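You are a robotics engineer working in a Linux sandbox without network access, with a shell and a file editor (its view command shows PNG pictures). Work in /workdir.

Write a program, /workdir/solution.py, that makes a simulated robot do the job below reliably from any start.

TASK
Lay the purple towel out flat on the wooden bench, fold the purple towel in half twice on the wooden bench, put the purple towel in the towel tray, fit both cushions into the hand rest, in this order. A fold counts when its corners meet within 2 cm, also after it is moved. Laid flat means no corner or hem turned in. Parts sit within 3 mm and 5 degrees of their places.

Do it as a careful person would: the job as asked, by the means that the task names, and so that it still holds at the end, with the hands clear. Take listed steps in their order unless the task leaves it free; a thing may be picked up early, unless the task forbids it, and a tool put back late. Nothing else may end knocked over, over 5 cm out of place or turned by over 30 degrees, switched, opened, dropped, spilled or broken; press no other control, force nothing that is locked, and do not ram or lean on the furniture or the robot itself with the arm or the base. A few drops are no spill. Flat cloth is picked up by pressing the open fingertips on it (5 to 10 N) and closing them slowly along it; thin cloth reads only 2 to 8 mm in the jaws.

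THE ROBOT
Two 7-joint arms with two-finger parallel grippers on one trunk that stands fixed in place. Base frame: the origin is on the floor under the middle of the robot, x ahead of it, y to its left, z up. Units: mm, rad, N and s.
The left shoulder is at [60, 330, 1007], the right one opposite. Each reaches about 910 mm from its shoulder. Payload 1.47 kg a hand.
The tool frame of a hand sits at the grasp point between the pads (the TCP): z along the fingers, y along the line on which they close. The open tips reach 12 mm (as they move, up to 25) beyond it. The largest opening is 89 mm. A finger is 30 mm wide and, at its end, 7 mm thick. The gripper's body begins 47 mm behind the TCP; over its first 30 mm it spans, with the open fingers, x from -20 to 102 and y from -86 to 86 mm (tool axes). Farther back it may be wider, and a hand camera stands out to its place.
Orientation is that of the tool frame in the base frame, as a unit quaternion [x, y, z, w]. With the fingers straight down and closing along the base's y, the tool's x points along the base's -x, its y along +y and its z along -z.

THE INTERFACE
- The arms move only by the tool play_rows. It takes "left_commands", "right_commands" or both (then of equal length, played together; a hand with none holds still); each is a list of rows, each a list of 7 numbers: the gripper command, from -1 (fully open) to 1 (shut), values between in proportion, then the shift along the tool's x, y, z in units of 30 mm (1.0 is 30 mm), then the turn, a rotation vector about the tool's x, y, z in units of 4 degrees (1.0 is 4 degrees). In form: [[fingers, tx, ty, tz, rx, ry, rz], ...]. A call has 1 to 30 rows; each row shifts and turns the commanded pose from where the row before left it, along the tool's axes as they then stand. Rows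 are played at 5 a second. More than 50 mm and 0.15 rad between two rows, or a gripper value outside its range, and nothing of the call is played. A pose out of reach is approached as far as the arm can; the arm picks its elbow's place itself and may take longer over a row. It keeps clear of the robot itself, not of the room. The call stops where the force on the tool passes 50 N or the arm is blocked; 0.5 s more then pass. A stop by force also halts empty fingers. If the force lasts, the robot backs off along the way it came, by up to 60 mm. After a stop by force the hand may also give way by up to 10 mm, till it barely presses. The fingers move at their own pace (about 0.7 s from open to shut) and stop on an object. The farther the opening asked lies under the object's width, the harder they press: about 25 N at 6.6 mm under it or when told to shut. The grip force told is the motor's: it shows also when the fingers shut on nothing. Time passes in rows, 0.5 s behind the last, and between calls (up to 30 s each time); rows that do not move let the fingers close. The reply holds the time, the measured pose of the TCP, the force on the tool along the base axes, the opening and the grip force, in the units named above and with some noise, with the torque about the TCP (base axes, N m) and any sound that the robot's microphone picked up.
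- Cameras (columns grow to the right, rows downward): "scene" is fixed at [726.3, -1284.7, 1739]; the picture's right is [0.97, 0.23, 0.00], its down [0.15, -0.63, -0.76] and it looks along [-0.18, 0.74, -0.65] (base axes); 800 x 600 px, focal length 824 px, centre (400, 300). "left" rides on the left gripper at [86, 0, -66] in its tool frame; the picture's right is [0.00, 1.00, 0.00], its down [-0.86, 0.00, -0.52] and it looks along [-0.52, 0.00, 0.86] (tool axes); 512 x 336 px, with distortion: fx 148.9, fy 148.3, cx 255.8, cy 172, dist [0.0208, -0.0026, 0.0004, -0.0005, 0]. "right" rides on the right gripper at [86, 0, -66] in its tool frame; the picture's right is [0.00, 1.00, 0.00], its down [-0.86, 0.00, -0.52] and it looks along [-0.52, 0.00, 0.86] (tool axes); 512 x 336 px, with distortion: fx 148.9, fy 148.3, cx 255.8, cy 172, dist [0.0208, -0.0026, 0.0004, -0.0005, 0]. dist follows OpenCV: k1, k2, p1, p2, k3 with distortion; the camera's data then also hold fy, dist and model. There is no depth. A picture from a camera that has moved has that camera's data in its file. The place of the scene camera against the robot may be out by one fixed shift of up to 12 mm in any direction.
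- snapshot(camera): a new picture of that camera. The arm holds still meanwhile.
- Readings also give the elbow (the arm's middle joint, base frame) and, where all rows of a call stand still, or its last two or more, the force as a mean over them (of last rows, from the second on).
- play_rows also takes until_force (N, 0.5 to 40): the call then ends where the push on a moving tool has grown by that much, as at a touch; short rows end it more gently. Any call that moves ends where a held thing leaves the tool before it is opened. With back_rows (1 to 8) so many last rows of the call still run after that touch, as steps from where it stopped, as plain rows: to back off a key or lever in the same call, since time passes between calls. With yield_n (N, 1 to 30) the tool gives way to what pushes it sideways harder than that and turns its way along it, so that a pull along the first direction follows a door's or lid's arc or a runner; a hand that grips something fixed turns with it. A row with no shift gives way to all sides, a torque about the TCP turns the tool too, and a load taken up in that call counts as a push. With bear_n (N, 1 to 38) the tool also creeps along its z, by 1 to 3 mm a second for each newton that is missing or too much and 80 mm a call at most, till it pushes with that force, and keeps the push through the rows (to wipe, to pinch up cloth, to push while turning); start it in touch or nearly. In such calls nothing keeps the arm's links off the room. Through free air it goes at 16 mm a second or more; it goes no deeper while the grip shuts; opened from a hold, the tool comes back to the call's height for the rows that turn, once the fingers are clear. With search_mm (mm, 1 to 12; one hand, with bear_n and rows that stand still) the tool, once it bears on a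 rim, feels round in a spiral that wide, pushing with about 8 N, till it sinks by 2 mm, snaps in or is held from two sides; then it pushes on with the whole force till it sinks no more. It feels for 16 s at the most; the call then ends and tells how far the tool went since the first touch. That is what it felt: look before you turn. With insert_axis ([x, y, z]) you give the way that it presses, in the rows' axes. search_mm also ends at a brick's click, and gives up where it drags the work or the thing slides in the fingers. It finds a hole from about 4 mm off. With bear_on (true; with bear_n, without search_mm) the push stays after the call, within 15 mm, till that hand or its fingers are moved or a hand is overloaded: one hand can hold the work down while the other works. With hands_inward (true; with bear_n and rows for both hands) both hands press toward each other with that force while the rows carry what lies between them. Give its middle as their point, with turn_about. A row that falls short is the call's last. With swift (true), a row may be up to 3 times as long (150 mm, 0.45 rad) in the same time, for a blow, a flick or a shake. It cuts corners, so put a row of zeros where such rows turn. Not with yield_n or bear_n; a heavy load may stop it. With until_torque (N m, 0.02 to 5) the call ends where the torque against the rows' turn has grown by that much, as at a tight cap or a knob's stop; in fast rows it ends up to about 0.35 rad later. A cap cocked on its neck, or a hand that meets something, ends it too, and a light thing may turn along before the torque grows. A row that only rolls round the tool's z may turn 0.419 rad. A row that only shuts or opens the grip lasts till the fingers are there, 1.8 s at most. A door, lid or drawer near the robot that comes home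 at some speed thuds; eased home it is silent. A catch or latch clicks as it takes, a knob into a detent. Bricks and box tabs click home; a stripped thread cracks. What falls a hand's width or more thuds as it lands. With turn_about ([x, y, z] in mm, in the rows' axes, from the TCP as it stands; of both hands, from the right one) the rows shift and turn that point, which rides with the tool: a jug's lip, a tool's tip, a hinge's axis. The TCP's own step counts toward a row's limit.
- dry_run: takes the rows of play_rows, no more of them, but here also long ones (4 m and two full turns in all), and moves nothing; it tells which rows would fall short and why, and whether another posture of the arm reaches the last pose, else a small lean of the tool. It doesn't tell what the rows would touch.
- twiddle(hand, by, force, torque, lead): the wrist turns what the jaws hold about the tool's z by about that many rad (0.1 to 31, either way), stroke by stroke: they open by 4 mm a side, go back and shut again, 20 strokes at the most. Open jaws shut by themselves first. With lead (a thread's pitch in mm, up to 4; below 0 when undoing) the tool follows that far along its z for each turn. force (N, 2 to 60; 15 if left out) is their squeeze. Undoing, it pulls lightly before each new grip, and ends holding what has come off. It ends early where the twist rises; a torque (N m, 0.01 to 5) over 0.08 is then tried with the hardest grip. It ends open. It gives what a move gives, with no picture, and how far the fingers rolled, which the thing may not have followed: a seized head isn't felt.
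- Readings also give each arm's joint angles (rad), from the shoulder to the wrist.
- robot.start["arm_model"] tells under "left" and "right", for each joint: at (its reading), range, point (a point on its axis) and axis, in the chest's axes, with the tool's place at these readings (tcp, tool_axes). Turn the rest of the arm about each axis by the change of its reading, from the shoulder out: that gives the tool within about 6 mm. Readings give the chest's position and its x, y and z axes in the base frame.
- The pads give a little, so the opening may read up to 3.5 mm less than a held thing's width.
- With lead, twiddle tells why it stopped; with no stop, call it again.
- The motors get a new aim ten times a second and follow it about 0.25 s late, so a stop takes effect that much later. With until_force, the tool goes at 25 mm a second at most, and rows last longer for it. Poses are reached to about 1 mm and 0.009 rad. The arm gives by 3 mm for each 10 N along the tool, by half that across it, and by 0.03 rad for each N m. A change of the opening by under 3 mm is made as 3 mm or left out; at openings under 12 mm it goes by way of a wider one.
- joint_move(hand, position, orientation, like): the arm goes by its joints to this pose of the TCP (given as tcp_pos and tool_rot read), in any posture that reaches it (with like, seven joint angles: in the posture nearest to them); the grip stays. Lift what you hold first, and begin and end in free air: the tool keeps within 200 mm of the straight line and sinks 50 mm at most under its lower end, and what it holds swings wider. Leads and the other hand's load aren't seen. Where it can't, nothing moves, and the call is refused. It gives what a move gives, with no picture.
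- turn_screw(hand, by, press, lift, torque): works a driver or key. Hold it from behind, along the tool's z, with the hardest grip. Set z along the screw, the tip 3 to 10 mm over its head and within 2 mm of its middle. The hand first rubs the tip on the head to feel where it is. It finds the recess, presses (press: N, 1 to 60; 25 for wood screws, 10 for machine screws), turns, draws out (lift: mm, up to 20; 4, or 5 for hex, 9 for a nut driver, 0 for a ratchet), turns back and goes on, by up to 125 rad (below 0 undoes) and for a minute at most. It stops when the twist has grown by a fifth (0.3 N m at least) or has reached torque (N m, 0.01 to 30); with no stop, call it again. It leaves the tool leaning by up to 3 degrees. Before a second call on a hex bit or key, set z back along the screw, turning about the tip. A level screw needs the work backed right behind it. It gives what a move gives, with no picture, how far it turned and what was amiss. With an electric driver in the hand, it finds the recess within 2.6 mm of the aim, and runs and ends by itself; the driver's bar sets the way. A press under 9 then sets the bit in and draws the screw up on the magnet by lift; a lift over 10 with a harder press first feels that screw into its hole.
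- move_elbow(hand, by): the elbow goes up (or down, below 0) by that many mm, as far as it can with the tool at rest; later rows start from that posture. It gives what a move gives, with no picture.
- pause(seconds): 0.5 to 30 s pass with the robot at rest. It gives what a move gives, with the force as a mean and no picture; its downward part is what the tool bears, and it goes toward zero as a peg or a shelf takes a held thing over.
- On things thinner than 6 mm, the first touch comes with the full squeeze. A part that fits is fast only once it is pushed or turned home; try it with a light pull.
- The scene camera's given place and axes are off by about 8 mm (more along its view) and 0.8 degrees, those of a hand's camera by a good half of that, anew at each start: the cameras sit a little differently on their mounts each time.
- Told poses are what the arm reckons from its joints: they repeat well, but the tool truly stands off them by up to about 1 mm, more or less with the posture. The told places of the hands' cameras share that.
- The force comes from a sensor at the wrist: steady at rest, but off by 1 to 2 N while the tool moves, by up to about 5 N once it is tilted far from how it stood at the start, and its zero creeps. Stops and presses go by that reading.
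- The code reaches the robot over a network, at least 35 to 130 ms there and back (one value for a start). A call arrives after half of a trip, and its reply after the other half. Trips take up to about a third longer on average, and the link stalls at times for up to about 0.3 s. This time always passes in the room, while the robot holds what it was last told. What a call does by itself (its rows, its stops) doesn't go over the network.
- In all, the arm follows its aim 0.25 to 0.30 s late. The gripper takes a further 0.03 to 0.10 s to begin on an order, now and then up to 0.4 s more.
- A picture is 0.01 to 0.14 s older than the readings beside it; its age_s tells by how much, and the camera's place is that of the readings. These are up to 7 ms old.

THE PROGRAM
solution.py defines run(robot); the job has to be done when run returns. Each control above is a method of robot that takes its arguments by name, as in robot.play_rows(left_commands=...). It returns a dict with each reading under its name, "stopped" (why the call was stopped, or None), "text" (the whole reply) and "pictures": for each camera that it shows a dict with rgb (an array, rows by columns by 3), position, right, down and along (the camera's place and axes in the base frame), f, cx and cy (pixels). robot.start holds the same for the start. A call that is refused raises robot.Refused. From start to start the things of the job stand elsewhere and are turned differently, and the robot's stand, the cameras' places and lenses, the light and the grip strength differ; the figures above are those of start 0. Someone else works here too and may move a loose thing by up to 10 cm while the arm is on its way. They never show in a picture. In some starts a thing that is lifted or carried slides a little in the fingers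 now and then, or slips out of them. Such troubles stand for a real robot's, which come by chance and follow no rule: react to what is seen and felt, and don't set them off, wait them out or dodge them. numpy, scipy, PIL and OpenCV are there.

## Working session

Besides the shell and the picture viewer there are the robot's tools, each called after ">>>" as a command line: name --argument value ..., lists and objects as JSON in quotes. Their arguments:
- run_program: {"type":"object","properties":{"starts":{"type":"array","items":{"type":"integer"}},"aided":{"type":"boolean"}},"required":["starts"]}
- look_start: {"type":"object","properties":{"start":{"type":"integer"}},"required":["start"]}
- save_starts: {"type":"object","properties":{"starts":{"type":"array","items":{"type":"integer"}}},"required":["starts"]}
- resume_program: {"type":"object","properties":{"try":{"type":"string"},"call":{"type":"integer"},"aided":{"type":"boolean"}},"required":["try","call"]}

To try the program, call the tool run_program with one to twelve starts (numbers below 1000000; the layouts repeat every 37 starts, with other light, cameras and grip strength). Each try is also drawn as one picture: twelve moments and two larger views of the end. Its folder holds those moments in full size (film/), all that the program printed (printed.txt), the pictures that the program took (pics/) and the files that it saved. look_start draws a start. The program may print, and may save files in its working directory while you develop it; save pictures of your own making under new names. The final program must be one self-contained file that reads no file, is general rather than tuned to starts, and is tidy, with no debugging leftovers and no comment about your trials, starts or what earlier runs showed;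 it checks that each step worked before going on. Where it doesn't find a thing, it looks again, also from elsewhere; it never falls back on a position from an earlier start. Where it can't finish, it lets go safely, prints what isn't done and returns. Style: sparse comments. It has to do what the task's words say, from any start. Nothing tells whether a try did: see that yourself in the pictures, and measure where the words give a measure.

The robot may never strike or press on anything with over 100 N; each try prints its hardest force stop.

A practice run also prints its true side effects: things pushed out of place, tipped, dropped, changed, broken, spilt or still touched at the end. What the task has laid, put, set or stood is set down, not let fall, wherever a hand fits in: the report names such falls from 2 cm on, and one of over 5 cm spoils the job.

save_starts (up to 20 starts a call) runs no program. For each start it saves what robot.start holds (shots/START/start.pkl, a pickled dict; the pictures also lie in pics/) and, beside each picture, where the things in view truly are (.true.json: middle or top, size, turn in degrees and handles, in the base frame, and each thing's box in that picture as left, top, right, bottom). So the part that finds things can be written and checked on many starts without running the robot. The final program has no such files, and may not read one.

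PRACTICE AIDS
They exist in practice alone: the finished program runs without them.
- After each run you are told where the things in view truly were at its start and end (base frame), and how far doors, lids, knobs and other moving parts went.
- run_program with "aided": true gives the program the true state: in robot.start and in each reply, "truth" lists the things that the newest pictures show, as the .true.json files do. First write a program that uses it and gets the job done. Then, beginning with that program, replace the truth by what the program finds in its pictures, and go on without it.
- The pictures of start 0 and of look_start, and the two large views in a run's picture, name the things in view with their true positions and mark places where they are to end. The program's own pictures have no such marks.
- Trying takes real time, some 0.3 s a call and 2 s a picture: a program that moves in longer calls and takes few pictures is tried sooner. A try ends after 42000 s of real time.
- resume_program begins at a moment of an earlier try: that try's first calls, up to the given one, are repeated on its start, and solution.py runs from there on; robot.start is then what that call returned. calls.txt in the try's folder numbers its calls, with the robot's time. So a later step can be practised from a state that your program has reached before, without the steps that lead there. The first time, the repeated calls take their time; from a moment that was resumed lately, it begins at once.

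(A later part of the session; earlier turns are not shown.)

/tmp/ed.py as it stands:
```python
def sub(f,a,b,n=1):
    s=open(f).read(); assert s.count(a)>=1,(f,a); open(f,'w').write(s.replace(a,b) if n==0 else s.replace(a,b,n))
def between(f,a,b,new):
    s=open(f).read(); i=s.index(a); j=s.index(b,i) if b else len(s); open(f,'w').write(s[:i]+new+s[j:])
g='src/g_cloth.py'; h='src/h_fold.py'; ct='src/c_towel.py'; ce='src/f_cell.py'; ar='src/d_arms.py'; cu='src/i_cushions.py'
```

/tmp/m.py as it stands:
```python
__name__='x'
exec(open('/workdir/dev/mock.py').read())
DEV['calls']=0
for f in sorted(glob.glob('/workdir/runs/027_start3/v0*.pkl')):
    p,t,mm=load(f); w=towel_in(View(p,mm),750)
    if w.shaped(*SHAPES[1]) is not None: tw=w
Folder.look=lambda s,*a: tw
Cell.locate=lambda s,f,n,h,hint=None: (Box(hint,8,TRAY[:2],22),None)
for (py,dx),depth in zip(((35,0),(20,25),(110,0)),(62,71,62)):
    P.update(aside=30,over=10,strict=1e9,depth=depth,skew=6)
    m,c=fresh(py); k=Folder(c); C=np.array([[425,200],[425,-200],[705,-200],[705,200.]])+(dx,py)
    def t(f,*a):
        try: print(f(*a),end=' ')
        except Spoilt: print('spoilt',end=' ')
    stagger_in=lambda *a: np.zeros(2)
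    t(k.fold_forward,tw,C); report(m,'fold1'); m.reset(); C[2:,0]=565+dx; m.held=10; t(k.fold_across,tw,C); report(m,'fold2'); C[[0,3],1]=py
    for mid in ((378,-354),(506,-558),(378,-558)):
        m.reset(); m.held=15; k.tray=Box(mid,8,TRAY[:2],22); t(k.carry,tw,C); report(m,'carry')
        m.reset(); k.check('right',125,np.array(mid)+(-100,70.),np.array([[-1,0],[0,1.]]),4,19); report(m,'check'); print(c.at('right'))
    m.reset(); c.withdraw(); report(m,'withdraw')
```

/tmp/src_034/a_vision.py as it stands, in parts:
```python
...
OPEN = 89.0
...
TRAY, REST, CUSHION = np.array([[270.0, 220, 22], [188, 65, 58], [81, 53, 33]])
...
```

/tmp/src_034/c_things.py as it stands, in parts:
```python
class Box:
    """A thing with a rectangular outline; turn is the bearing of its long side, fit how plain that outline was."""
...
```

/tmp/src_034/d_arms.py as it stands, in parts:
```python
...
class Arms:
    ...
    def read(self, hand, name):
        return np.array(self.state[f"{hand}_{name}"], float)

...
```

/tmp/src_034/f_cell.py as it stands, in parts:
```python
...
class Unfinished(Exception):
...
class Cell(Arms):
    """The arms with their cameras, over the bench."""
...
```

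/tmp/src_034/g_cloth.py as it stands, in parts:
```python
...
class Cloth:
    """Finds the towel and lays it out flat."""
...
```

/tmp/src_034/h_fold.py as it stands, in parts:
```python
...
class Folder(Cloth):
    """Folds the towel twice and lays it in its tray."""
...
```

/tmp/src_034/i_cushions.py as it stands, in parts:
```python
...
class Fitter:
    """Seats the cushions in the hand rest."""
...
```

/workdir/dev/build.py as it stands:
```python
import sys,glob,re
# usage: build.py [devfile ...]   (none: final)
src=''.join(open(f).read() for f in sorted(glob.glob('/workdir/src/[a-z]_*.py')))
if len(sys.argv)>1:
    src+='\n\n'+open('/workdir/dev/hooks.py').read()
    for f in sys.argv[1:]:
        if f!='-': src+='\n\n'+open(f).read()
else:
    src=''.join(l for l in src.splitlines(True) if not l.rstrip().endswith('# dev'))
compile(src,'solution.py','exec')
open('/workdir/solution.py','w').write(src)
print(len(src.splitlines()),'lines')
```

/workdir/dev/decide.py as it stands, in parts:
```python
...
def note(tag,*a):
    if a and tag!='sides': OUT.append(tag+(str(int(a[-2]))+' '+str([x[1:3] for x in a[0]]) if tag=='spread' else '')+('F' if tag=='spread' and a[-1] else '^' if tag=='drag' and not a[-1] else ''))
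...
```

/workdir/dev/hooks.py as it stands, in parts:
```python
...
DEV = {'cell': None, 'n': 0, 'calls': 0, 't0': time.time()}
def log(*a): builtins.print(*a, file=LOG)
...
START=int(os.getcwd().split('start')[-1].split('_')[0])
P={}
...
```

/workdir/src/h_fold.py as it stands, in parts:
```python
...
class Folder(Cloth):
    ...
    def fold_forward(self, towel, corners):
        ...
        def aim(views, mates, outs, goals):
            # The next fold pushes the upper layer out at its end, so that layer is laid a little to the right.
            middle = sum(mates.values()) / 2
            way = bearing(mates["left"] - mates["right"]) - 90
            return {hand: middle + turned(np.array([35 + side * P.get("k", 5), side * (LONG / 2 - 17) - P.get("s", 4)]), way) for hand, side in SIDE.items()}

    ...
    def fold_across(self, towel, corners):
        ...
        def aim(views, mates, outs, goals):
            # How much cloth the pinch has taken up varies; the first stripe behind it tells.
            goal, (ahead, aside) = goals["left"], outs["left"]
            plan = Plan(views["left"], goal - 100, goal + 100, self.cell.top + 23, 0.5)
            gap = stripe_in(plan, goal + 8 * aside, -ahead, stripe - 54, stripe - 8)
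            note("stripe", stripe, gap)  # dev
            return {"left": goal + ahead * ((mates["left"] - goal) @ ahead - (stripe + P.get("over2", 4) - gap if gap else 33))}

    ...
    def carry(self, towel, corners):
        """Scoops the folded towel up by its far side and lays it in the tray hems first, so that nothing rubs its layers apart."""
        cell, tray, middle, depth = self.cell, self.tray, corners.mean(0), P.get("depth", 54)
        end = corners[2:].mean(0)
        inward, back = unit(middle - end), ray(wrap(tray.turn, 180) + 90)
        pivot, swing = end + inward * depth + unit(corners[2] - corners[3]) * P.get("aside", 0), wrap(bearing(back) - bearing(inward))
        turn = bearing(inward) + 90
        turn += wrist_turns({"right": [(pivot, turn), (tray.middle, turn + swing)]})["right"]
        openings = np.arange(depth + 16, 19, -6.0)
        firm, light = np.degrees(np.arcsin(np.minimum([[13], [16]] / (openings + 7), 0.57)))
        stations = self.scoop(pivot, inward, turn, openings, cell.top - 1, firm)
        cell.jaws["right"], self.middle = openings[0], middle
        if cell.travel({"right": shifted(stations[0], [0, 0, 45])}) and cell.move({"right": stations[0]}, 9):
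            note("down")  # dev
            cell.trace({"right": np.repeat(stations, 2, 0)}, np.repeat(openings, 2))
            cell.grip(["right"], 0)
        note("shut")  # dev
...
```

>>> run_program --starts '[5,8,12,13,14,19,21,23,24,30,35,36]' --aided true

```text
start 5: the program ran to its end; ended at 247 s after 127 calls; force stops 0; side effects: none; picture: runs/034_start5/film.png
truly, at the start (base frame, mm): purple towel middle [466.0, 211.0, 763.0], its own corners [[390.0, 277.0, 743.0], [458.0, 157.0, 743.0], [575.0, 159.0, 743.0], [430.0, 295.0, 751.0]], 25% lying open; wooden bench top [630.0, -95.0, 740.0], turned 90.0 degrees; mani tray top [399.0, -451.0, 744.0], turned -93.0 degrees; hand rest middle [722.0, -516.0, 769.0], turned 95.0 degrees; cushion middle [617.0, -421.0, 756.0], turned -72.0 degrees; cushion middle [602.0, -539.0, 756.0], turned 31.0 degrees; towel tray middle [399.0, -451.0, 751.0], turned -93.0 degrees
truly, at the end (base frame, mm): purple towel middle [385.0, -444.0, 759.0], its own corners [[284.0, -407.0, 760.0], [283.0, -402.0, 754.0], [277.0, -391.0, 748.0], [300.0, -387.0, 769.0]], 25% lying open; wooden bench top [630.0, -95.0, 740.0], turned 90.0 degrees; mani tray top [399.0, -451.0, 744.0], turned -93.0 degrees; hand rest middle [722.0, -516.0, 769.0], turned 95.0 degrees; cushion middle [617.0, -421.0, 756.0], turned -72.0 degrees; cushion middle [602.0, -539.0, 756.0], turned 31.0 degrees; towel tray middle [399.0, -451.0, 751.0], turned -93.0 degrees

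start 8: the program ran to its end; ended at 255 s after 131 calls; force stops 0; side effects: none; picture: runs/034_start8/film.png
truly, at the start (base frame, mm): purple towel middle [506.0, 202.0, 762.0], its own corners [[414.0, 247.0, 743.0], [509.0, 147.0, 743.0], [621.0, 186.0, 745.0], [474.0, 353.0, 744.0]], 28% lying open; wooden bench top [680.0, -95.0, 740.0], turned 90.0 degrees; mani tray top [450.0, -440.0, 744.0], turned -90.0 degrees; hand rest middle [756.0, -482.0, 769.0], turned 88.0 degrees; cushion middle [650.0, -383.0, 756.0], turned 55.0 degrees; cushion middle [648.0, -523.0, 756.0], turned 79.0 degrees; towel tray middle [450.0, -440.0, 751.0], turned -90.0 degrees
truly, at the end (base frame, mm): purple towel middle [444.0, -433.0, 759.0], its own corners [[346.0, -375.0, 758.0], [346.0, -383.0, 753.0], [350.0, -365.0, 748.0], [361.0, -381.0, 769.0]], 25% lying open; wooden bench top [680.0, -95.0, 740.0], turned 90.0 degrees; mani tray top [450.0, -440.0, 744.0], turned -90.0 degrees; hand rest middle [756.0, -482.0, 769.0], turned 88.0 degrees; cushion middle [650.0, -383.0, 756.0], turned 55.0 degrees; cushion middle [648.0, -523.0, 756.0], turned 79.0 degrees; towel tray middle [450.0, -440.0, 751.0], turned -90.0 degrees

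start 12: the program ran to its end; ended at 235 s after 126 calls; force stops 0; side effects: none; picture: runs/034_start12/film.png
truly, at the start (base frame, mm): purple towel middle [409.0, 280.0, 763.0], its own corners [[319.0, 326.0, 743.0], [415.0, 227.0, 743.0], [528.0, 258.0, 743.0], [356.0, 355.0, 748.0]], 25% lying open; wooden bench top [630.0, -45.0, 740.0], turned 90.0 degrees; mani tray top [398.0, -410.0, 744.0], turned -96.0 degrees; hand rest middle [728.0, -335.0, 769.0], turned -54.0 degrees; cushion middle [595.0, -330.0, 756.0], turned -90.0 degrees; cushion middle [603.0, -497.0, 756.0], turned -94.0 degrees; towel tray middle [398.0, -410.0, 751.0], turned -96.0 degrees
truly, at the end (base frame, mm): purple towel middle [397.0, -401.0, 760.0], its own corners [[299.0, -338.0, 748.0], [300.0, -357.0, 747.0], [402.0, -356.0, 747.0], [315.0, -337.0, 759.0]], 26% lying open; wooden bench top [630.0, -45.0, 740.0], turned 90.0 degrees; mani tray top [398.0, -410.0, 744.0], turned -96.0 degrees; hand rest middle [728.0, -335.0, 769.0], turned -54.0 degrees; cushion middle [595.0, -330.0, 756.0], turned -90.0 degrees; cushion middle [603.0, -497.0, 756.0], turned -94.0 degrees; towel tray middle [398.0, -410.0, 751.0], turned -96.0 degrees

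start 13: the program ran to its end; ended at 292 s after 150 calls; force stops 0; side effects: none; picture: runs/034_start13/film.png
truly, at the start (base frame, mm): purple towel middle [446.0, 253.0, 762.0], its own corners [[379.0, 329.0, 743.0], [426.0, 200.0, 743.0], [539.0, 177.0, 743.0], [456.0, 404.0, 744.0]], 28% lying open; wooden bench top [680.0, -95.0, 740.0], turned 90.0 degrees; mani tray top [438.0, -467.0, 744.0], turned -93.0 degrees; hand rest middle [787.0, -459.0, 769.0], turned -45.0 degrees; cushion middle [632.0, -360.0, 756.0], turned -89.0 degrees; cushion middle [640.0, -487.0, 756.0], turned -89.0 degrees; towel tray middle [438.0, -467.0, 751.0], turned -93.0 degrees
truly, at the end (base frame, mm): purple towel middle [434.0, -464.0, 761.0], its own corners [[349.0, -398.0, 747.0], [351.0, -398.0, 773.0], [335.0, -400.0, 762.0], [351.0, -398.0, 752.0]], 24% lying open; wooden bench top [680.0, -95.0, 740.0], turned 90.0 degrees; mani tray top [438.0, -467.0, 744.0], turned -93.0 degrees; hand rest middle [787.0, -459.0, 769.0], turned -45.0 degrees; cushion middle [632.0, -360.0, 756.0], turned -89.0 degrees; cushion middle [640.0, -487.0, 756.0], turned -89.0 degrees; towel tray middle [438.0, -467.0, 751.0], turned -93.0 degrees

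start 14: the program ran to its end; ended at 233 s after 123 calls; force stops 0; side effects: none; picture: runs/034_start14/film.png
truly, at the start (base frame, mm): purple towel middle [378.0, 256.0, 762.0], its own corners [[298.0, 318.0, 743.0], [369.0, 201.0, 743.0], [487.0, 198.0, 743.0], [379.0, 408.0, 743.0]], 28% lying open; wooden bench top [630.0, -45.0, 740.0], turned 90.0 degrees; mani tray top [405.0, -377.0, 744.0], turned -85.0 degrees; hand rest middle [704.0, -359.0, 769.0], turned 92.0 degrees; cushion middle [597.0, -290.0, 756.0], turned -93.0 degrees; cushion middle [600.0, -450.0, 756.0], turned -86.0 degrees; towel tray middle [405.0, -377.0, 751.0], turned -85.0 degrees
truly, at the end (base frame, mm): purple towel middle [397.0, -368.0, 759.0], its own corners [[287.0, -327.0, 761.0], [296.0, -331.0, 754.0], [294.0, -324.0, 748.0], [303.0, -328.0, 765.0]], 26% lying open; wooden bench top [630.0, -45.0, 740.0], turned 90.0 degrees; mani tray top [405.0, -378.0, 744.0], turned -85.0 degrees; hand rest middle [704.0, -359.0, 769.0], turned 92.0 degrees; cushion middle [597.0, -290.0, 756.0], turned -93.0 degrees; cushion middle [600.0, -450.0, 756.0], turned -86.0 degrees; towel tray middle [405.0, -378.0, 751.0], turned -85.0 degrees

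start 19: the program ran to its end; ended at 235 s after 128 calls; force stops 0; side effects: none; picture: runs/034_start19/film.png
truly, at the start (base frame, mm): purple towel middle [443.0, 365.0, 762.0], its own corners [[382.0, 447.0, 743.0], [418.0, 313.0, 743.0], [536.0, 290.0, 745.0], [481.0, 513.0, 743.0]], 28% lying open; wooden bench top [680.0, 5.0, 740.0], turned 90.0 degrees; mani tray top [444.0, -371.0, 744.0], turned -90.0 degrees; hand rest middle [785.0, -274.0, 769.0], turned 102.0 degrees; cushion middle [678.0, -299.0, 756.0], turned -84.0 degrees; cushion middle [681.0, -445.0, 756.0], turned 63.0 degrees; towel tray middle [444.0, -371.0, 751.0], turned -90.0 degrees
truly, at the end (base frame, mm): purple towel middle [436.0, -359.0, 758.0], its own corners [[340.0, -297.0, 765.0], [344.0, -299.0, 753.0], [344.0, -295.0, 747.0], [351.0, -311.0, 766.0]], 24% lying open; wooden bench top [680.0, 5.0, 740.0], turned 90.0 degrees; mani tray top [444.0, -371.0, 744.0], turned -90.0 degrees; hand rest middle [785.0, -274.0, 769.0], turned 102.0 degrees; cushion middle [678.0, -299.0, 756.0], turned -84.0 degrees; cushion middle [681.0, -445.0, 756.0], turned 63.0 degrees; towel tray middle [444.0, -371.0, 751.0], turned -90.0 degrees

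start 21: the program ran to its end; ended at 281 s after 142 calls; force stops 0; side effects: none; picture: runs/034_start21/film.png
truly, at the start (base frame, mm): purple towel middle [428.0, 245.0, 762.0], its own corners [[357.0, 315.0, 743.0], [416.0, 191.0, 743.0], [533.0, 181.0, 743.0], [395.0, 330.0, 748.0]], 25% lying open; wooden bench top [630.0, -95.0, 740.0], turned 90.0 degrees; mani tray top [399.0, -468.0, 744.0], turned -81.0 degrees; hand rest middle [743.0, -492.0, 769.0], turned -164.0 degrees; cushion middle [622.0, -345.0, 756.0], turned -54.0 degrees; cushion middle [597.0, -520.0, 756.0], turned -86.0 degrees; towel tray middle [399.0, -468.0, 751.0], turned -81.0 degrees
truly, at the end (base frame, mm): purple towel middle [395.0, -463.0, 757.0], its own corners [[287.0, -425.0, 761.0], [286.0, -437.0, 755.0], [289.0, -424.0, 748.0], [298.0, -421.0, 772.0]], 26% lying open; wooden bench top [630.0, -95.0, 740.0], turned 90.0 degrees; mani tray top [399.0, -468.0, 744.0], turned -81.0 degrees; hand rest middle [743.0, -492.0, 769.0], turned -164.0 degrees; cushion middle [622.0, -345.0, 756.0], turned -54.0 degrees; cushion middle [597.0, -520.0, 756.0], turned -86.0 degrees; towel tray middle [399.0, -468.0, 751.0], turned -81.0 degrees

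start 23: the program ran to its end; ended at 238 s after 129 calls; force stops 0; side effects: none; picture: runs/034_start23/film.png
truly, at the start (base frame, mm): purple towel middle [426.0, 240.0, 763.0], its own corners [[365.0, 317.0, 743.0], [407.0, 186.0, 742.0], [525.0, 183.0, 743.0], [408.0, 331.0, 753.0]], 25% lying open; wooden bench top [630.0, -95.0, 740.0], turned 90.0 degrees; mani tray top [398.0, -441.0, 744.0], turned -94.0 degrees; hand rest middle [721.0, -521.0, 769.0], turned -95.0 degrees; cushion middle [590.0, -345.0, 756.0], turned -93.0 degrees; cushion middle [621.0, -476.0, 756.0], turned -95.0 degrees; towel tray middle [398.0, -441.0, 751.0], turned -94.0 degrees
truly, at the end (base frame, mm): purple towel middle [393.0, -439.0, 758.0], its own corners [[301.0, -366.0, 758.0], [300.0, -371.0, 753.0], [307.0, -367.0, 747.0], [315.0, -375.0, 769.0]], 24% lying open; wooden bench top [630.0, -95.0, 740.0], turned 90.0 degrees; mani tray top [398.0, -441.0, 744.0], turned -94.0 degrees; hand rest middle [721.0, -521.0, 769.0], turned -95.0 degrees; cushion middle [590.0, -345.0, 756.0], turned -93.0 degrees; cushion middle [621.0, -476.0, 756.0], turned -95.0 degrees; towel tray middle [398.0, -441.0, 751.0], turned -94.0 degrees

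start 24: the program ran to its end; ended at 277 s after 145 calls; force stops 0; side effects: none; picture: runs/034_start24/film.png
truly, at the start (base frame, mm): purple towel middle [452.0, 279.0, 763.0], its own corners [[380.0, 347.0, 743.0], [443.0, 226.0, 743.0], [558.0, 220.0, 743.0], [422.0, 364.0, 752.0]], 25% lying open; wooden bench top [680.0, -95.0, 740.0], turned 90.0 degrees; mani tray top [455.0, -467.0, 744.0], turned -93.0 degrees; hand rest middle [794.0, -458.0, 769.0], turned -71.0 degrees; cushion middle [650.0, -378.0, 756.0], turned -108.0 degrees; cushion middle [671.0, -515.0, 756.0], turned -108.0 degrees; towel tray middle [455.0, -467.0, 751.0], turned -93.0 degrees
truly, at the end (base frame, mm): purple towel middle [445.0, -454.0, 759.0], its own corners [[342.0, -413.0, 753.0], [343.0, -403.0, 766.0], [360.0, -402.0, 770.0], [343.0, -396.0, 751.0]], 26% lying open; wooden bench top [680.0, -95.0, 740.0], turned 90.0 degrees; mani tray top [455.0, -467.0, 744.0], turned -93.0 degrees; hand rest middle [794.0, -458.0, 769.0], turned -71.0 degrees; cushion middle [650.0, -378.0, 756.0], turned -108.0 degrees; cushion middle [671.0, -515.0, 756.0], turned -108.0 degrees; towel tray middle [455.0, -467.0, 751.0], turned -93.0 degrees

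start 30: the program ran to its end; ended at 235 s after 126 calls; force stops 0; side effects: none; picture: runs/034_start30/film.png
truly, at the start (base frame, mm): purple towel middle [411.0, 406.0, 762.0], its own corners [[328.0, 467.0, 743.0], [403.0, 351.0, 743.0], [521.0, 369.0, 745.0], [405.0, 560.0, 744.0]], 29% lying open; wooden bench top [630.0, 5.0, 740.0], turned 90.0 degrees; mani tray top [398.0, -371.0, 744.0], turned -93.0 degrees; hand rest middle [704.0, -290.0, 769.0], turned 78.0 degrees; cushion middle [588.0, -241.0, 756.0], turned -91.0 degrees; cushion middle [588.0, -423.0, 756.0], turned -89.0 degrees; towel tray middle [398.0, -371.0, 751.0], turned -93.0 degrees
truly, at the end (base frame, mm): purple towel middle [390.0, -369.0, 761.0], its own corners [[290.0, -311.0, 759.0], [298.0, -318.0, 753.0], [297.0, -321.0, 747.0], [306.0, -309.0, 770.0]], 24% lying open; wooden bench top [630.0, 5.0, 740.0], turned 90.0 degrees; mani tray top [398.0, -371.0, 744.0], turned -93.0 degrees; hand rest middle [704.0, -290.0, 769.0], turned 78.0 degrees; cushion middle [588.0, -241.0, 756.0], turned -91.0 degrees; cushion middle [588.0, -423.0, 756.0], turned -89.0 degrees; towel tray middle [398.0, -371.0, 751.0], turned -93.0 degrees

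start 35: the program ran to its end; ended at 240 s after 129 calls; force stops 0; side effects: none; picture: runs/034_start35/film.png
truly, at the start (base frame, mm): purple towel middle [380.0, 243.0, 762.0], its own corners [[303.0, 310.0, 743.0], [369.0, 189.0, 743.0], [483.0, 181.0, 743.0], [354.0, 322.0, 757.0]], 26% lying open; wooden bench top [630.0, -95.0, 740.0], turned 90.0 degrees; mani tray top [400.0, -450.0, 744.0], turned -88.0 degrees; hand rest middle [739.0, -498.0, 769.0], turned -163.0 degrees; cushion middle [605.0, -364.0, 756.0], turned -84.0 degrees; cushion middle [588.0, -482.0, 756.0], turned -86.0 degrees; towel tray middle [400.0, -450.0, 751.0], turned -88.0 degrees
truly, at the end (base frame, mm): purple towel middle [392.0, -449.0, 758.0], its own corners [[291.0, -385.0, 756.0], [287.0, -400.0, 754.0], [297.0, -393.0, 748.0], [304.0, -405.0, 775.0]], 25% lying open; wooden bench top [630.0, -95.0, 740.0], turned 90.0 degrees; mani tray top [400.0, -450.0, 744.0], turned -88.0 degrees; hand rest middle [739.0, -498.0, 769.0], turned -163.0 degrees; cushion middle [605.0, -364.0, 756.0], turned -84.0 degrees; cushion middle [588.0, -482.0, 756.0], turned -86.0 degrees; towel tray middle [400.0, -450.0, 751.0], turned -88.0 degrees

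start 36: the program ran to its end; ended at 241 s after 123 calls; force stops 0; side effects: none; picture: runs/034_start36/film.png
truly, at the start (base frame, mm): purple towel middle [432.0, 226.0, 762.0], its own corners [[356.0, 294.0, 743.0], [418.0, 171.0, 743.0], [534.0, 162.0, 743.0], [443.0, 381.0, 744.0]], 29% lying open; wooden bench top [630.0, -95.0, 740.0], turned 90.0 degrees; mani tray top [378.0, -459.0, 744.0], turned -87.0 degrees; hand rest middle [746.0, -357.0, 769.0], turned -89.0 degrees; cushion middle [600.0, -341.0, 756.0], turned -58.0 degrees; cushion middle [626.0, -548.0, 756.0], turned 12.0 degrees; towel tray middle [378.0, -459.0, 751.0], turned -87.0 degrees
truly, at the end (base frame, mm): purple towel middle [375.0, -450.0, 758.0], its own corners [[266.0, -400.0, 762.0], [272.0, -402.0, 755.0], [281.0, -401.0, 748.0], [280.0, -411.0, 765.0]], 25% lying open; wooden bench top [630.0, -95.0, 740.0], turned 90.0 degrees; mani tray top [378.0, -459.0, 744.0], turned -87.0 degrees; hand rest middle [746.0, -357.0, 769.0], turned -89.0 degrees; cushion middle [600.0, -341.0, 756.0], turned -58.0 degrees; cushion middle [626.0, -548.0, 756.0], turned 12.0 degrees; towel tray middle [378.0, -459.0, 751.0], turned -87.0 degrees
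```

```bash
cd /workdir; sed -i "s/(10 if m.group(1)=='released' else 0)/0/" dev/ca.py; python3 dev/ca.py 034; python3 dev/cb.py - 034; python3 dev/f1.py 034 | cut -c1-55
```

```text
 5 62 30 4        | 15  -1, -4   2, -9  -8,  2 | 16  -1, -5   2,-11  -8,  1 | 26  -7,-11  -8,-16 -23,  6 |  [36.5 4. ] 17.7 16.3 12.3
 8 71 30 7        | 15   6, -3   9,  1  -2, -9 | 16   6, -3   8,  2  -6, -6 | 19   4,-18   4,-10 -11,-16 |  [15. 14.] 15.6 14.8 14.0
12 62 10 7        | 13   4, -7  11,  3   0, -4 | 14   3, -7  11,  3  -2, -2 | 105 102, -7 104, 12  88, 14 |  [15. 0.] 18.8 17.2 15.2
13 71 10 4        | 14  -4,  7   8,  5  -6,  5 | 15  -5,  6   8,  5  -7,  7 | 16  -2,  0  14, -3  -2,  0 |  [19. 0.] 16.0 15.6 14.8
14 62 30 7        | 16   7, -8  16, -4   9,-13 | 16   7, -8  16, -4   7,-13 | 16  -1, -7   7, -2  -8, -5 |  [16.5 7. ] 17.6 14.0 13.2
19 71 30 7        | 16   6, -3  13, -3   4,-16 | 19   6, -3  14, -3  -3,-11 | 18  -0, -4   4, -2  -8,-16 |  [13.5 16. ] 16.4 15.2 14.4
21 62 10 4        | 12   9, -2   7,  8  -1,  5 | 12   8, -2   7,  8  -1,  6 | 20   5,-13   2, -1  -9,  2 |  [13. 1.5] 18.4 17.2 16.1
23 71 10 7        | 14   3, -2   5,  0  -6, -9 | 17   4, -2   5,  0 -10, -7 | 17   7, -5   6,  1  -9, -7 |  [16. 8.5] 16.9 15.8 15.1
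24 62 30 7        | 23   2, -2   7,  3 -16,  4 | 22   1, -1   7,  3 -15,  6 | 21  -1,-17  -1, -7 -18, -4 |  [21.5 12.5] 18.3 16.8 12.7
30 71 30 4        | 12   3,  2  12,  3  -0,  6 | 13   3,  2  12,  3  -1,  5 | 16  -1,  3   7, 10  -9, 12 |  [17. 0.] 16.8 16.3 16.3
35 62 10 7        | 29  12, -3   8,  9   1,-19 | 29  11, -3   8,  9   1,-19 | 24  10, -7   6,  8  -7,-12 |  [21.5 20.5] 16.1 15.2 14.3
36 71 10 7        | 15   8, -4  13,  0   6,-13 | 15   9, -6  15, -1   6,-13 | 18   9, -0  15,  2   2,-10 |  [13.5 13. ] 17.1 16.3 14.4
2-1, 3-2, 4-3 (u,v), width
       0         12 [  4.6  -2.4   4.7   3.8 -10.8  -6.4   0. ] [4.2 3.7 4.4 4.8 4.2 9.5 0. ]
       down      12 [  4.3  -2.2   4.8   3.7 -10.8  -6.8  83.7] [4.  3.7 4.4 4.9 4.4 9.5 5.2]
       shut      12 [  4.3  -2.7   5.1   3.8 -12.7  -5.   17.1] [4.3 3.7 4.5 4.9 4.1 9.5 1. ]
       turned    12 [  7.9  13.    5.1  14.2 -11.3  14.   15.9] [6.4 7.  5.  7.3 4.  7.  0.9]
       gate      12 [ 12.    7.6   5.4  15.6 -10.3  14.1  14.4] [16.3  9.7  5.5  6.7  5.8 10.   1.2]
       over      12 [ 10.4  -6.2   3.4   8.4 -14.2  -1.2  14.4] [28.   6.5  5.7  7.1  2.3 10.   1.2]
       in        12 [ 10.4  -6.2   2.4   6.3 -14.8  -3.3  14.6] [27.2  6.3  5.5  6.6  1.6 10.   1.1]
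       opened    12 [ 10.2  -6.8   2.7   6.2 -14.5  -2.7  70.8] [27.8  6.3  5.4  6.6  1.6 10.3  4.4]
       released  12 [ 10.4  -7.1   3.    6.4 -14.5  -2.4  70.5] [28.   6.3  5.5  6.7  1.7 10.2  4.4]
034  5 L  -8  -6  R  -4   2  lower 397 upper 389 held: 
034  8 L  11 -11  R  -3  -5  lower 397 upper 391 held: 
034 12 L   8  -3  R  -9  -2  lower 394 upper 394 held: 
034 13 L   1  -5  R   6   5  lower 397 upper 387 held: 
034 14 L -12  10  R -10  -7  lower 384 upper 401 held: 
034 19 L  13  -5  R  -3  -5  lower 394 upper 394 held: 
034 21 L   3 -13  R  -2  -2  lower 397 upper 386 held: 
034 23 L  13  -9  R  -2  -3  lower 397 upper 391 held: 
034 24 L   2  -6  R  -2  -2  lower 393 upper 389 held: 
034 30 L   0  -8  R   1  -3  lower 397 upper 392 held: 
034 35 L  26 -17  R  -3 -12  lower 394 upper 389 held: 
034 36 L -14   8  R  -5  -8  lower 385 upper 401 held: 
[  3.8  -5.3  -3.1  -3.5 393.9 392. ] [11.1  7.5  4.   
```

```bash
cd /workdir && cat > /tmp/e.py <<'EOF'
exec(open('/tmp/ed.py').read())
sub(h,"openings = np.arange(depth + 16, 19, -6.0)","openings = np.linspace(min(depth + 16, OPEN), 22, 12)")
sub(h,'P.get("k", 5)','P.get("k", 4)'); sub(h,'P.get("s", 4)','P.get("s", 5)'); sub(h,'P.get("over2", 4)','P.get("over2", 2)')
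EOF
python3 /tmp/e.py; cat > dev/e20.py <<'EOF'
class Stop(Exception): pass
_carry = Folder.carry
def trial(self, towel, corners):
    n = DEV['nc'] = DEV.get('nc', -1) + 1
    P.update(VAR[(ORDER.index(START) + n) % len(VAR)]); log('V', *VAR[(ORDER.index(START) + n) % len(VAR)].values(), n)
    DEV['carry'] = 1; cell = self.cell; tray = self.tray
    try:
        if n == CYCLES: return _carry(self, towel, corners)
        def stop(*a): log('* inside'); log('* check right 4 -'); raise Stop
        self.tray = Box((490, cell.place[1] - 70), 89.99, TRAY[:2], 0); cell.locate = stop
        try: _carry(self, towel, corners)
        except Stop: pass
        del cell.locate; self.tray = tray
        return False
    finally:
        DEV['carry'] = 0
Folder.carry = trial
_look = Cloth.look
def timed(self, *a):
    if self.cell.state['time_s'] > LIMIT and not DEV.get('carry') or 'nc' in DEV and a[0] == 1: raise Unfinished('time')
    return _look(self, *a)
Cloth.look = timed
_locate = Cell.locate
def locate(self, f, name, height, hint=None):
    if height == 330 and DEV.get('nc', -1) < CYCLES - 1:
        return Box((450, -450), 0, TRAY[:2], 22), None
    return _locate(self, f, name, height, None if hint is not None and hint[0] == 450 else hint)
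Cell.locate = locate
Fitter.fit = lambda self: None
_run = run
def run(robot):
    P.update(strict=1e9)
    log('place', P)
    try:
        _run(robot)
    except Exception:
        log(traceback.format_exc())
    note('end')
ORDER = [1, 2, 4, 7, 9, 11, 16, 18, 20, 22, 25, 29]; LIMIT = 340; CYCLES = 2
VAR = [dict(depth=71, aside=30), dict(depth=80, aside=30), dict(depth=71, aside=48), dict(depth=80, aside=10), dict(depth=71, aside=10), dict(depth=80, aside=48)]
EOF
python3 dev/build.py dev/e20.py; python3 /tmp/m.py | grep -E "carry" | head -2
```

```text
1536 lines
spoilt carry slack [117, 78] near 297 rows 99 roll 64 ymax 205 low 738
spoilt carry slack [117, 78] near 379 rows 93 roll 130 ymax 205 low 738
```

>>> run_program --starts '[1,2,4,7,9,11,16,18,20,22,25,29]' --aided true

```text
start 1: the program ran to its end; ended at 216 s after 120 calls; force stops 0; side effects: none; picture: runs/035_start1/film.png
truly, at the start (base frame, mm): purple towel middle [413.0, 267.0, 762.0], its own corners [[329.0, 320.0, 743.0], [416.0, 212.0, 743.0], [530.0, 240.0, 745.0], [360.0, 344.0, 752.0]], 25% lying open; wooden bench top [680.0, -95.0, 740.0], turned 90.0 degrees; mani tray top [450.0, -440.0, 744.0], turned -90.0 degrees; hand rest middle [736.0, -410.0, 769.0], turned -88.0 degrees; cushion middle [633.0, -411.0, 756.0], turned -85.0 degrees; cushion middle [645.0, -542.0, 756.0], turned 93.0 degrees; towel tray middle [450.0, -440.0, 751.0], turned -90.0 degrees
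truly, at the end (base frame, mm): purple towel middle [479.0, -47.0, 755.0], its own corners [[436.0, -155.0, 752.0], [455.0, -156.0, 750.0], [445.0, -147.0, 743.0], [437.0, -143.0, 761.0]], 25% lying open; wooden bench top [680.0, -95.0, 740.0], turned 90.0 degrees; mani tray top [450.0, -440.0, 744.0], turned -90.0 degrees; hand rest middle [736.0, -410.0, 769.0], turned -88.0 degrees; cushion middle [633.0, -411.0, 756.0], turned -85.0 degrees; cushion middle [645.0, -542.0, 756.0], turned 93.0 degrees; towel tray middle [450.0, -440.0, 751.0], turned -90.0 degrees
Stopped (time): the towel is not folded twice and in its tray, and the cushions are not both in the hand rest.

start 2: the program ran to its end; ended at 245 s after 130 calls; force stops 0; side effects: none; picture: runs/035_start2/film.png
truly, at the start (base frame, mm): purple towel middle [420.0, 318.0, 762.0], its own corners [[331.0, 366.0, 743.0], [422.0, 261.0, 743.0], [531.0, 306.0, 743.0], [385.0, 465.0, 744.0]], 28% lying open; wooden bench top [680.0, 5.0, 740.0], turned 90.0 degrees; mani tray top [451.0, -358.0, 744.0], turned -92.0 degrees; hand rest middle [789.0, -379.0, 769.0], turned -10.0 degrees; cushion middle [656.0, -258.0, 756.0], turned -87.0 degrees; cushion middle [633.0, -360.0, 756.0], turned -90.0 degrees
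truly, at the end (base frame, mm): purple towel middle [479.0, -25.0, 757.0], its own corners [[417.0, -126.0, 751.0], [431.0, -122.0, 749.0], [431.0, -118.0, 743.0], [419.0, -113.0, 766.0]], 25% lying open; wooden bench top [680.0, 5.0, 740.0], turned 90.0 degrees; mani tray top [451.0, -358.0, 744.0], turned -92.0 degrees; hand rest middle [789.0, -379.0, 769.0], turned -10.0 degrees; cushion middle [656.0, -258.0, 756.0], turned -87.0 degrees; cushion middle [633.0, -360.0, 756.0], turned -90.0 degrees; towel tray middle [451.0, -358.0, 751.0], turned -92.0 degrees
Stopped (time): the towel is not folded twice and in its tray, and the cushions are not both in the hand rest.

start 4: the program ran to its end; ended at 219 s after 122 calls; force stops 0; side effects: none; picture: runs/035_start4/film.png
truly, at the start (base frame, mm): purple towel middle [471.0, 96.0, 762.0], its own corners [[378.0, 136.0, 743.0], [474.0, 37.0, 743.0], [587.0, 61.0, 743.0], [430.0, 242.0, 744.0]], 29% lying open; wooden bench top [680.0, -195.0, 740.0], turned 90.0 degrees; mani tray top [464.0, -558.0, 744.0], turned -90.0 degrees; hand rest middle [750.0, -472.0, 769.0], turned -101.0 degrees; cushion middle [645.0, -480.0, 756.0], turned -90.0 degrees; cushion middle [643.0, -588.0, 756.0], turned -89.0 degrees; towel tray middle [464.0, -558.0, 751.0], turned -90.0 degrees
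truly, at the end (base frame, mm): purple towel middle [471.0, -51.0, 759.0], its own corners [[428.0, -154.0, 755.0], [438.0, -145.0, 750.0], [434.0, -141.0, 743.0], [437.0, -139.0, 765.0]], 22% lying open; wooden bench top [680.0, -195.0, 740.0], turned 90.0 degrees; mani tray top [464.0, -558.0, 744.0], turned -90.0 degrees; hand rest middle [750.0, -472.0, 769.0], turned -101.0 degrees; cushion middle [645.0, -480.0, 756.0], turned -90.0 degrees; cushion middle [643.0, -588.0, 756.0], turned -89.0 degrees; towel tray middle [464.0, -558.0, 751.0], turned -90.0 degrees
Stopped (time): the towel is not folded twice and in its tray, and the cushions are not both in the hand rest.

start 7: the program ran to its end; ended at 264 s after 134 calls; force stops 0; side effects: none; picture: runs/035_start7/film.png
truly, at the start (base frame, mm): purple towel middle [423.0, 315.0, 762.0], its own corners [[350.0, 386.0, 743.0], [408.0, 260.0, 743.0], [524.0, 248.0, 743.0], [435.0, 466.0, 744.0]], 29% lying open; wooden bench top [680.0, -45.0, 740.0], turned 90.0 degrees; mani tray top [450.0, -390.0, 744.0], turned -90.0 degrees; hand rest middle [794.0, -465.0, 769.0], turned -100.0 degrees; cushion middle [648.0, -340.0, 756.0], turned -101.0 degrees; cushion middle [658.0, -460.0, 756.0], turned -90.0 degrees; towel tray middle [450.0, -390.0, 751.0], turned -90.0 degrees
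truly, at the end (base frame, mm): purple towel middle [493.0, -31.0, 756.0], its own corners [[433.0, -135.0, 749.0], [435.0, -121.0, 743.0], [449.0, -125.0, 744.0], [426.0, -114.0, 762.0]], 25% lying open; mani tray top [450.0, -390.0, 744.0], turned -90.0 degrees; hand rest middle [794.0, -465.0, 769.0], turned -100.0 degrees; cushion middle [648.0, -340.0, 756.0], turned -101.0 degrees; cushion middle [658.0, -460.0, 756.0], turned -90.0 degrees; towel tray middle [450.0, -390.0, 751.0], turned -90.0 degrees
Stopped (time): the towel is not folded twice and in its tray, and the cushions are not both in the hand rest.

start 9: the program ran to its end; ended at 221 s after 112 calls; force stops 0; side effects: none; picture: runs/035_start9/film.png
truly, at the start (base frame, mm): purple towel middle [481.0, 165.0, 761.0], its own corners [[418.0, 242.0, 743.0], [457.0, 109.0, 743.0], [576.0, 89.0, 743.0], [512.0, 314.0, 744.0]], 29% lying open; wooden bench top [730.0, -145.0, 740.0], turned 90.0 degrees; mani tray top [487.0, -515.0, 744.0], turned -93.0 degrees; hand rest middle [835.0, -424.0, 769.0], turned -178.0 degrees; cushion middle [689.0, -468.0, 756.0], turned -87.0 degrees; cushion middle [698.0, -580.0, 756.0], turned 22.0 degrees; towel tray middle [487.0, -515.0, 751.0], turned -93.0 degrees
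truly, at the end (base frame, mm): purple towel middle [485.0, -36.0, 754.0], its own corners [[425.0, -142.0, 756.0], [433.0, -135.0, 749.0], [426.0, -127.0, 743.0], [425.0, -124.0, 765.0]], 25% lying open; wooden bench top [730.0, -145.0, 740.0], turned 90.0 degrees; mani tray top [487.0, -515.0, 744.0], turned -93.0 degrees; hand rest middle [835.0, -424.0, 769.0], turned -178.0 degrees; cushion middle [689.0, -468.0, 756.0], turned -87.0 degrees; cushion middle [698.0, -580.0, 756.0], turned 22.0 degrees; towel tray middle [487.0, -515.0, 751.0], turned -93.0 degrees
Stopped (time): the towel is not folded twice and in its tray, and the cushions are not both in the hand rest.

start 11: the program ran to its end; ended at 235 s after 124 calls; force stops 0; side effects: none; picture: runs/035_start11/film.png
truly, at the start (base frame, mm): purple towel middle [439.0, 193.0, 762.0], its own corners [[368.0, 262.0, 743.0], [425.0, 138.0, 743.0], [544.0, 135.0, 744.0], [440.0, 340.0, 743.0]], 28% lying open; wooden bench top [630.0, -145.0, 740.0], turned 90.0 degrees; mani tray top [403.0, -486.0, 744.0], turned -93.0 degrees; hand rest middle [744.0, -446.0, 769.0], turned -132.0 degrees; cushion middle [592.0, -412.0, 756.0], turned -83.0 degrees; cushion middle [601.0, -537.0, 756.0], turned -88.0 degrees; towel tray middle [403.0, -486.0, 751.0], turned -93.0 degrees
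truly, at the end (base frame, mm): purple towel middle [472.0, -50.0, 759.0], its own corners [[447.0, -142.0, 743.0], [434.0, -141.0, 770.0], [441.0, -155.0, 754.0], [445.0, -140.0, 748.0]], 23% lying open; wooden bench top [630.0, -145.0, 740.0], turned 90.0 degrees; mani tray top [403.0, -486.0, 744.0], turned -93.0 degrees; hand rest middle [744.0, -446.0, 769.0], turned -132.0 degrees; cushion middle [592.0, -412.0, 756.0], turned -83.0 degrees; cushion middle [601.0, -537.0, 756.0], turned -88.0 degrees; towel tray middle [403.0, -486.0, 751.0], turned -93.0 degrees
Stopped (time): the towel is not folded twice and in its tray, and the cushions are not both in the hand rest.

start 16: the program ran to its end; ended at 209 s after 117 calls; force stops 0; side effects: none; picture: runs/035_start16/film.png
truly, at the start (base frame, mm): purple towel middle [400.0, 134.0, 762.0], its own corners [[333.0, 208.0, 743.0], [382.0, 80.0, 743.0], [503.0, 82.0, 743.0], [409.0, 282.0, 743.0]], 28% lying open; wooden bench top [630.0, -195.0, 740.0], turned 90.0 degrees; mani tray top [402.0, -545.0, 744.0], turned -86.0 degrees; hand rest middle [733.0, -640.0, 769.0], turned 99.0 degrees; cushion middle [608.0, -466.0, 756.0], turned 1.0 degrees; cushion middle [614.0, -581.0, 756.0], turned -93.0 degrees; towel tray middle [402.0, -545.0, 751.0], turned -86.0 degrees
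truly, at the end (base frame, mm): purple towel middle [489.0, -40.0, 756.0], its own corners [[432.0, -144.0, 754.0], [433.0, -131.0, 749.0], [444.0, -133.0, 743.0], [428.0, -128.0, 765.0]], 25% lying open; wooden bench top [630.0, -195.0, 740.0], turned 90.0 degrees; mani tray top [402.0, -545.0, 744.0], turned -86.0 degrees; hand rest middle [733.0, -640.0, 769.0], turned 99.0 degrees; cushion middle [608.0, -466.0, 756.0], turned 1.0 degrees; cushion middle [614.0, -581.0, 756.0], turned -93.0 degrees; towel tray middle [402.0, -545.0, 751.0], turned -86.0 degrees
Stopped (time): the towel is not folded twice and in its tray, and the cushions are not both in the hand rest.

start 18: the program ran to its end; ended at 213 s after 123 calls; force stops 0; side effects: none; picture: runs/035_start18/film.png
truly, at the start (base frame, mm): purple towel middle [543.0, 135.0, 762.0], its own corners [[498.0, 225.0, 743.0], [513.0, 85.0, 743.0], [622.0, 41.0, 743.0], [543.0, 226.0, 753.0]], 26% lying open; wooden bench top [730.0, -145.0, 740.0], turned 90.0 degrees; mani tray top [489.0, -534.0, 744.0], turned -94.0 degrees; hand rest middle [847.0, -435.0, 769.0], turned 49.0 degrees; cushion middle [678.0, -428.0, 756.0], turned -90.0 degrees; cushion middle [683.0, -534.0, 756.0], turned -89.0 degrees
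truly, at the end (base frame, mm): purple towel middle [480.0, -42.0, 755.0], its own corners [[421.0, -143.0, 758.0], [427.0, -138.0, 751.0], [425.0, -131.0, 743.0], [422.0, -127.0, 762.0]], 24% lying open; wooden bench top [730.0, -145.0, 740.0], turned 90.0 degrees; mani tray top [489.0, -534.0, 744.0], turned -94.0 degrees; hand rest middle [847.0, -435.0, 769.0], turned 49.0 degrees; cushion middle [678.0, -428.0, 756.0], turned -90.0 degrees; cushion middle [683.0, -534.0, 756.0], turned -89.0 degrees; towel tray middle [489.0, -534.0, 751.0], turned -94.0 degrees
Stopped (time): the towel is not folded twice and in its tray, and the cushions are not both in the hand rest.

start 20: the program ran to its end; ended at 210 s after 117 calls; force stops 0; side effects: none; picture: runs/035_start20/film.png
truly, at the start (base frame, mm): purple towel middle [448.0, 138.0, 762.0], its own corners [[400.0, 226.0, 743.0], [420.0, 87.0, 743.0], [536.0, 58.0, 748.0], [446.0, 228.0, 752.0]], 25% lying open; wooden bench top [680.0, -195.0, 740.0], turned 90.0 degrees; mani tray top [449.0, -532.0, 744.0], turned -94.0 degrees; hand rest middle [791.0, -572.0, 769.0], turned -56.0 degrees; cushion middle [638.0, -462.0, 756.0], turned -91.0 degrees; cushion middle [649.0, -565.0, 756.0], turned -100.0 degrees; towel tray middle [449.0, -532.0, 751.0], turned -94.0 degrees
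truly, at the end (base frame, mm): purple towel middle [473.0, -53.0, 759.0], its own corners [[436.0, -152.0, 753.0], [446.0, -149.0, 749.0], [444.0, -148.0, 743.0], [437.0, -141.0, 764.0]], 23% lying open; wooden bench top [680.0, -195.0, 740.0], turned 90.0 degrees; mani tray top [449.0, -532.0, 744.0], turned -94.0 degrees; hand rest middle [791.0, -572.0, 769.0], turned -56.0 degrees; cushion middle [638.0, -462.0, 756.0], turned -91.0 degrees; cushion middle [649.0, -565.0, 756.0], turned -100.0 degrees; towel tray middle [449.0, -532.0, 751.0], turned -94.0 degrees
Stopped (time): the towel is not folded twice and in its tray, and the cushions are not both in the hand rest.

start 22: the program ran to its end; ended at 213 s after 115 calls; force stops 0; side effects: none; picture: runs/035_start22/film.png
truly, at the start (base frame, mm): purple towel middle [434.0, 335.0, 762.0], its own corners [[378.0, 419.0, 743.0], [409.0, 282.0, 743.0], [523.0, 251.0, 743.0], [425.0, 423.0, 752.0]], 26% lying open; wooden bench top [630.0, 5.0, 740.0], turned 90.0 degrees; mani tray top [400.0, -340.0, 744.0], turned -90.0 degrees; hand rest middle [695.0, -340.0, 769.0], turned -90.0 degrees; cushion middle [586.0, -256.0, 756.0], turned 76.0 degrees; cushion middle [592.0, -364.0, 756.0], turned 72.0 degrees
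truly, at the end (base frame, mm): purple towel middle [482.0, -16.0, 755.0], its own corners [[424.0, -120.0, 757.0], [424.0, -109.0, 750.0], [420.0, -100.0, 743.0], [419.0, -104.0, 765.0]], 25% lying open; wooden bench top [630.0, 5.0, 740.0], turned 90.0 degrees; mani tray top [400.0, -340.0, 744.0], turned -90.0 degrees; hand rest middle [695.0, -340.0, 769.0], turned -90.0 degrees; cushion middle [586.0, -256.0, 756.0], turned 76.0 degrees; cushion middle [592.0, -364.0, 756.0], turned 72.0 degrees; towel tray middle [400.0, -340.0, 751.0], turned -90.0 degrees
Stopped (time): the towel is not folded twice and in its tray, and the cushions are not both in the hand rest.

start 25: the program ran to its end; ended at 271 s after 136 calls; force stops 0; side effects: none; picture: runs/035_start25/film.png
truly, at the start (base frame, mm): purple towel middle [521.0, 302.0, 762.0], its own corners [[451.0, 373.0, 743.0], [503.0, 247.0, 743.0], [623.0, 245.0, 749.0], [531.0, 454.0, 744.0]], 29% lying open; wooden bench top [680.0, -95.0, 740.0], turned 90.0 degrees; mani tray top [459.0, -466.0, 744.0], turned -91.0 degrees; hand rest middle [780.0, -383.0, 769.0], turned 72.0 degrees; cushion middle [663.0, -371.0, 756.0], turned -92.0 degrees; cushion middle [650.0, -528.0, 756.0], turned -69.0 degrees; towel tray middle [459.0, -466.0, 751.0], turned -91.0 degrees
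truly, at the end (base frame, mm): purple towel middle [488.0, -38.0, 756.0], its own corners [[424.0, -125.0, 760.0], [446.0, -131.0, 743.0], [449.0, -135.0, 748.0], [427.0, -139.0, 750.0]], 25% lying open; wooden bench top [680.0, -95.0, 740.0], turned 90.0 degrees; mani tray top [459.0, -466.0, 744.0], turned -91.0 degrees; hand rest middle [780.0, -383.0, 769.0], turned 72.0 degrees; cushion middle [663.0, -371.0, 756.0], turned -92.0 degrees; cushion middle [650.0, -528.0, 756.0], turned -69.0 degrees; towel tray middle [459.0, -466.0, 751.0], turned -91.0 degrees
Stopped (time): the towel is not folded twice and in its tray, and the cushions are not both in the hand rest.

start 29: the program ran to its end; ended at 227 s after 117 calls; force stops 0; side effects: none; picture: runs/035_start29/film.png
truly, at the start (base frame, mm): purple towel middle [388.0, 162.0, 761.0], its own corners [[299.0, 209.0, 743.0], [390.0, 106.0, 743.0], [503.0, 151.0, 743.0], [361.0, 313.0, 743.0]], 28% lying open; wooden bench top [680.0, -195.0, 740.0], turned 90.0 degrees; mani tray top [451.0, -532.0, 744.0], turned -85.0 degrees; hand rest middle [793.0, -509.0, 769.0], turned 49.0 degrees; cushion middle [646.0, -439.0, 756.0], turned -84.0 degrees; cushion middle [644.0, -642.0, 756.0], turned -86.0 degrees; towel tray middle [451.0, -532.0, 751.0], turned -85.0 degrees
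truly, at the end (base frame, mm): purple towel middle [478.0, -48.0, 758.0], its own corners [[426.0, -147.0, 754.0], [428.0, -140.0, 749.0], [430.0, -137.0, 743.0], [427.0, -129.0, 761.0]], 23% lying open; wooden bench top [680.0, -195.0, 740.0], turned 90.0 degrees; mani tray top [451.0, -532.0, 744.0], turned -85.0 degrees; hand rest middle [793.0, -509.0, 769.0], turned 49.0 degrees; cushion middle [646.0, -439.0, 756.0], turned -84.0 degrees; cushion middle [644.0, -642.0, 756.0], turned -86.0 degrees; towel tray middle [451.0, -532.0, 751.0], turned -85.0 degrees
Stopped (time): the towel is not folded twice and in its tray, and the cushions are not both in the hand rest.
```

```bash
cd /workdir; python3 dev/ca.py 035 | cut -d'|' -f1,2,4,5 | sort -k2,3; python3 dev/f1.py 035 | cut -c1-55 | tail -1; grep -l Traceback runs/035*/log.txt
```

```text
 7 71 10 1        | 19   3, -2  19, -2   3,  0 | 25  -4, 14  10, 16 -11, 23 |  - 15.2 14.7 14.7
 9 71 10 0        | 13   6, -2  13,  1   3, -8 | 18   8, -7  15,  2  -3,  1 |  - 16.0 15.5 14.4
25 71 10 0        | 19   6,  0  18,  6  -0,  1 | 27   4, -3   8, 19  -6, 22 |  - 15.1 14.9 14.9
 1 71 30 0        | 11  10, -1   7,  8   4, -3 | 22   9,-10   8,  9  -4,  8 |  - 15.2 14.1 14.1
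16 71 30 0        | 15  -0,  2  15,  2   4, -1 | 17  -3, 11   9, 13  -7, 15 |  - 17.2 16.8 16.4
 4 71 48 0        | 17   8,  0  16,  6   4, -4 | 17   4, -4  13,  6  -2, -3 |  - 16.4 15.6 15.2
20 71 48 0        | 10   7,  0   7,  6   0, -1 | 12   1, -2   3,  8  -8,  6 |  - 14.8 14.0 14.0
 7 80 10 0        | 14  -1,  1  12,  1  -2, -0 | 19   3, -2  19, -1   3,  0 |  - 16.7 15.6 15.6
22 80 10 0        | 12   5,  2  11,  4   3,  5 | 20   9, -4  20, -3   4,  1 |  - 17.2 15.8 15.8
 2 80 30 0        | 16   7,  5  10, 13   1,  8 | 16   4,  0   8, 14  -5, 12 |  - 14.9 14.3 14.3
18 80 30 0        | 13   6, -1  10,  5   0, -4 | 16   7, -2  12,  4  -4,  3 |  - 16.8 15.6 15.6
11 80 48 0        | 14  -1,  4  12,  4  -0, 11 | 16  -2,  2  13,  7  -2, 13 |  - 16.4 16.0 16.0
29 80 48 0        | 12   3,  3  10,  3   1, -5 | 18   3,  2  10,  4  -8,  3 |  - 18.8 17.2 17.2
[  4.3  -6.1   0.   -3.3 393.9 391.1] [5.7 5.3 2.  3.7 
```

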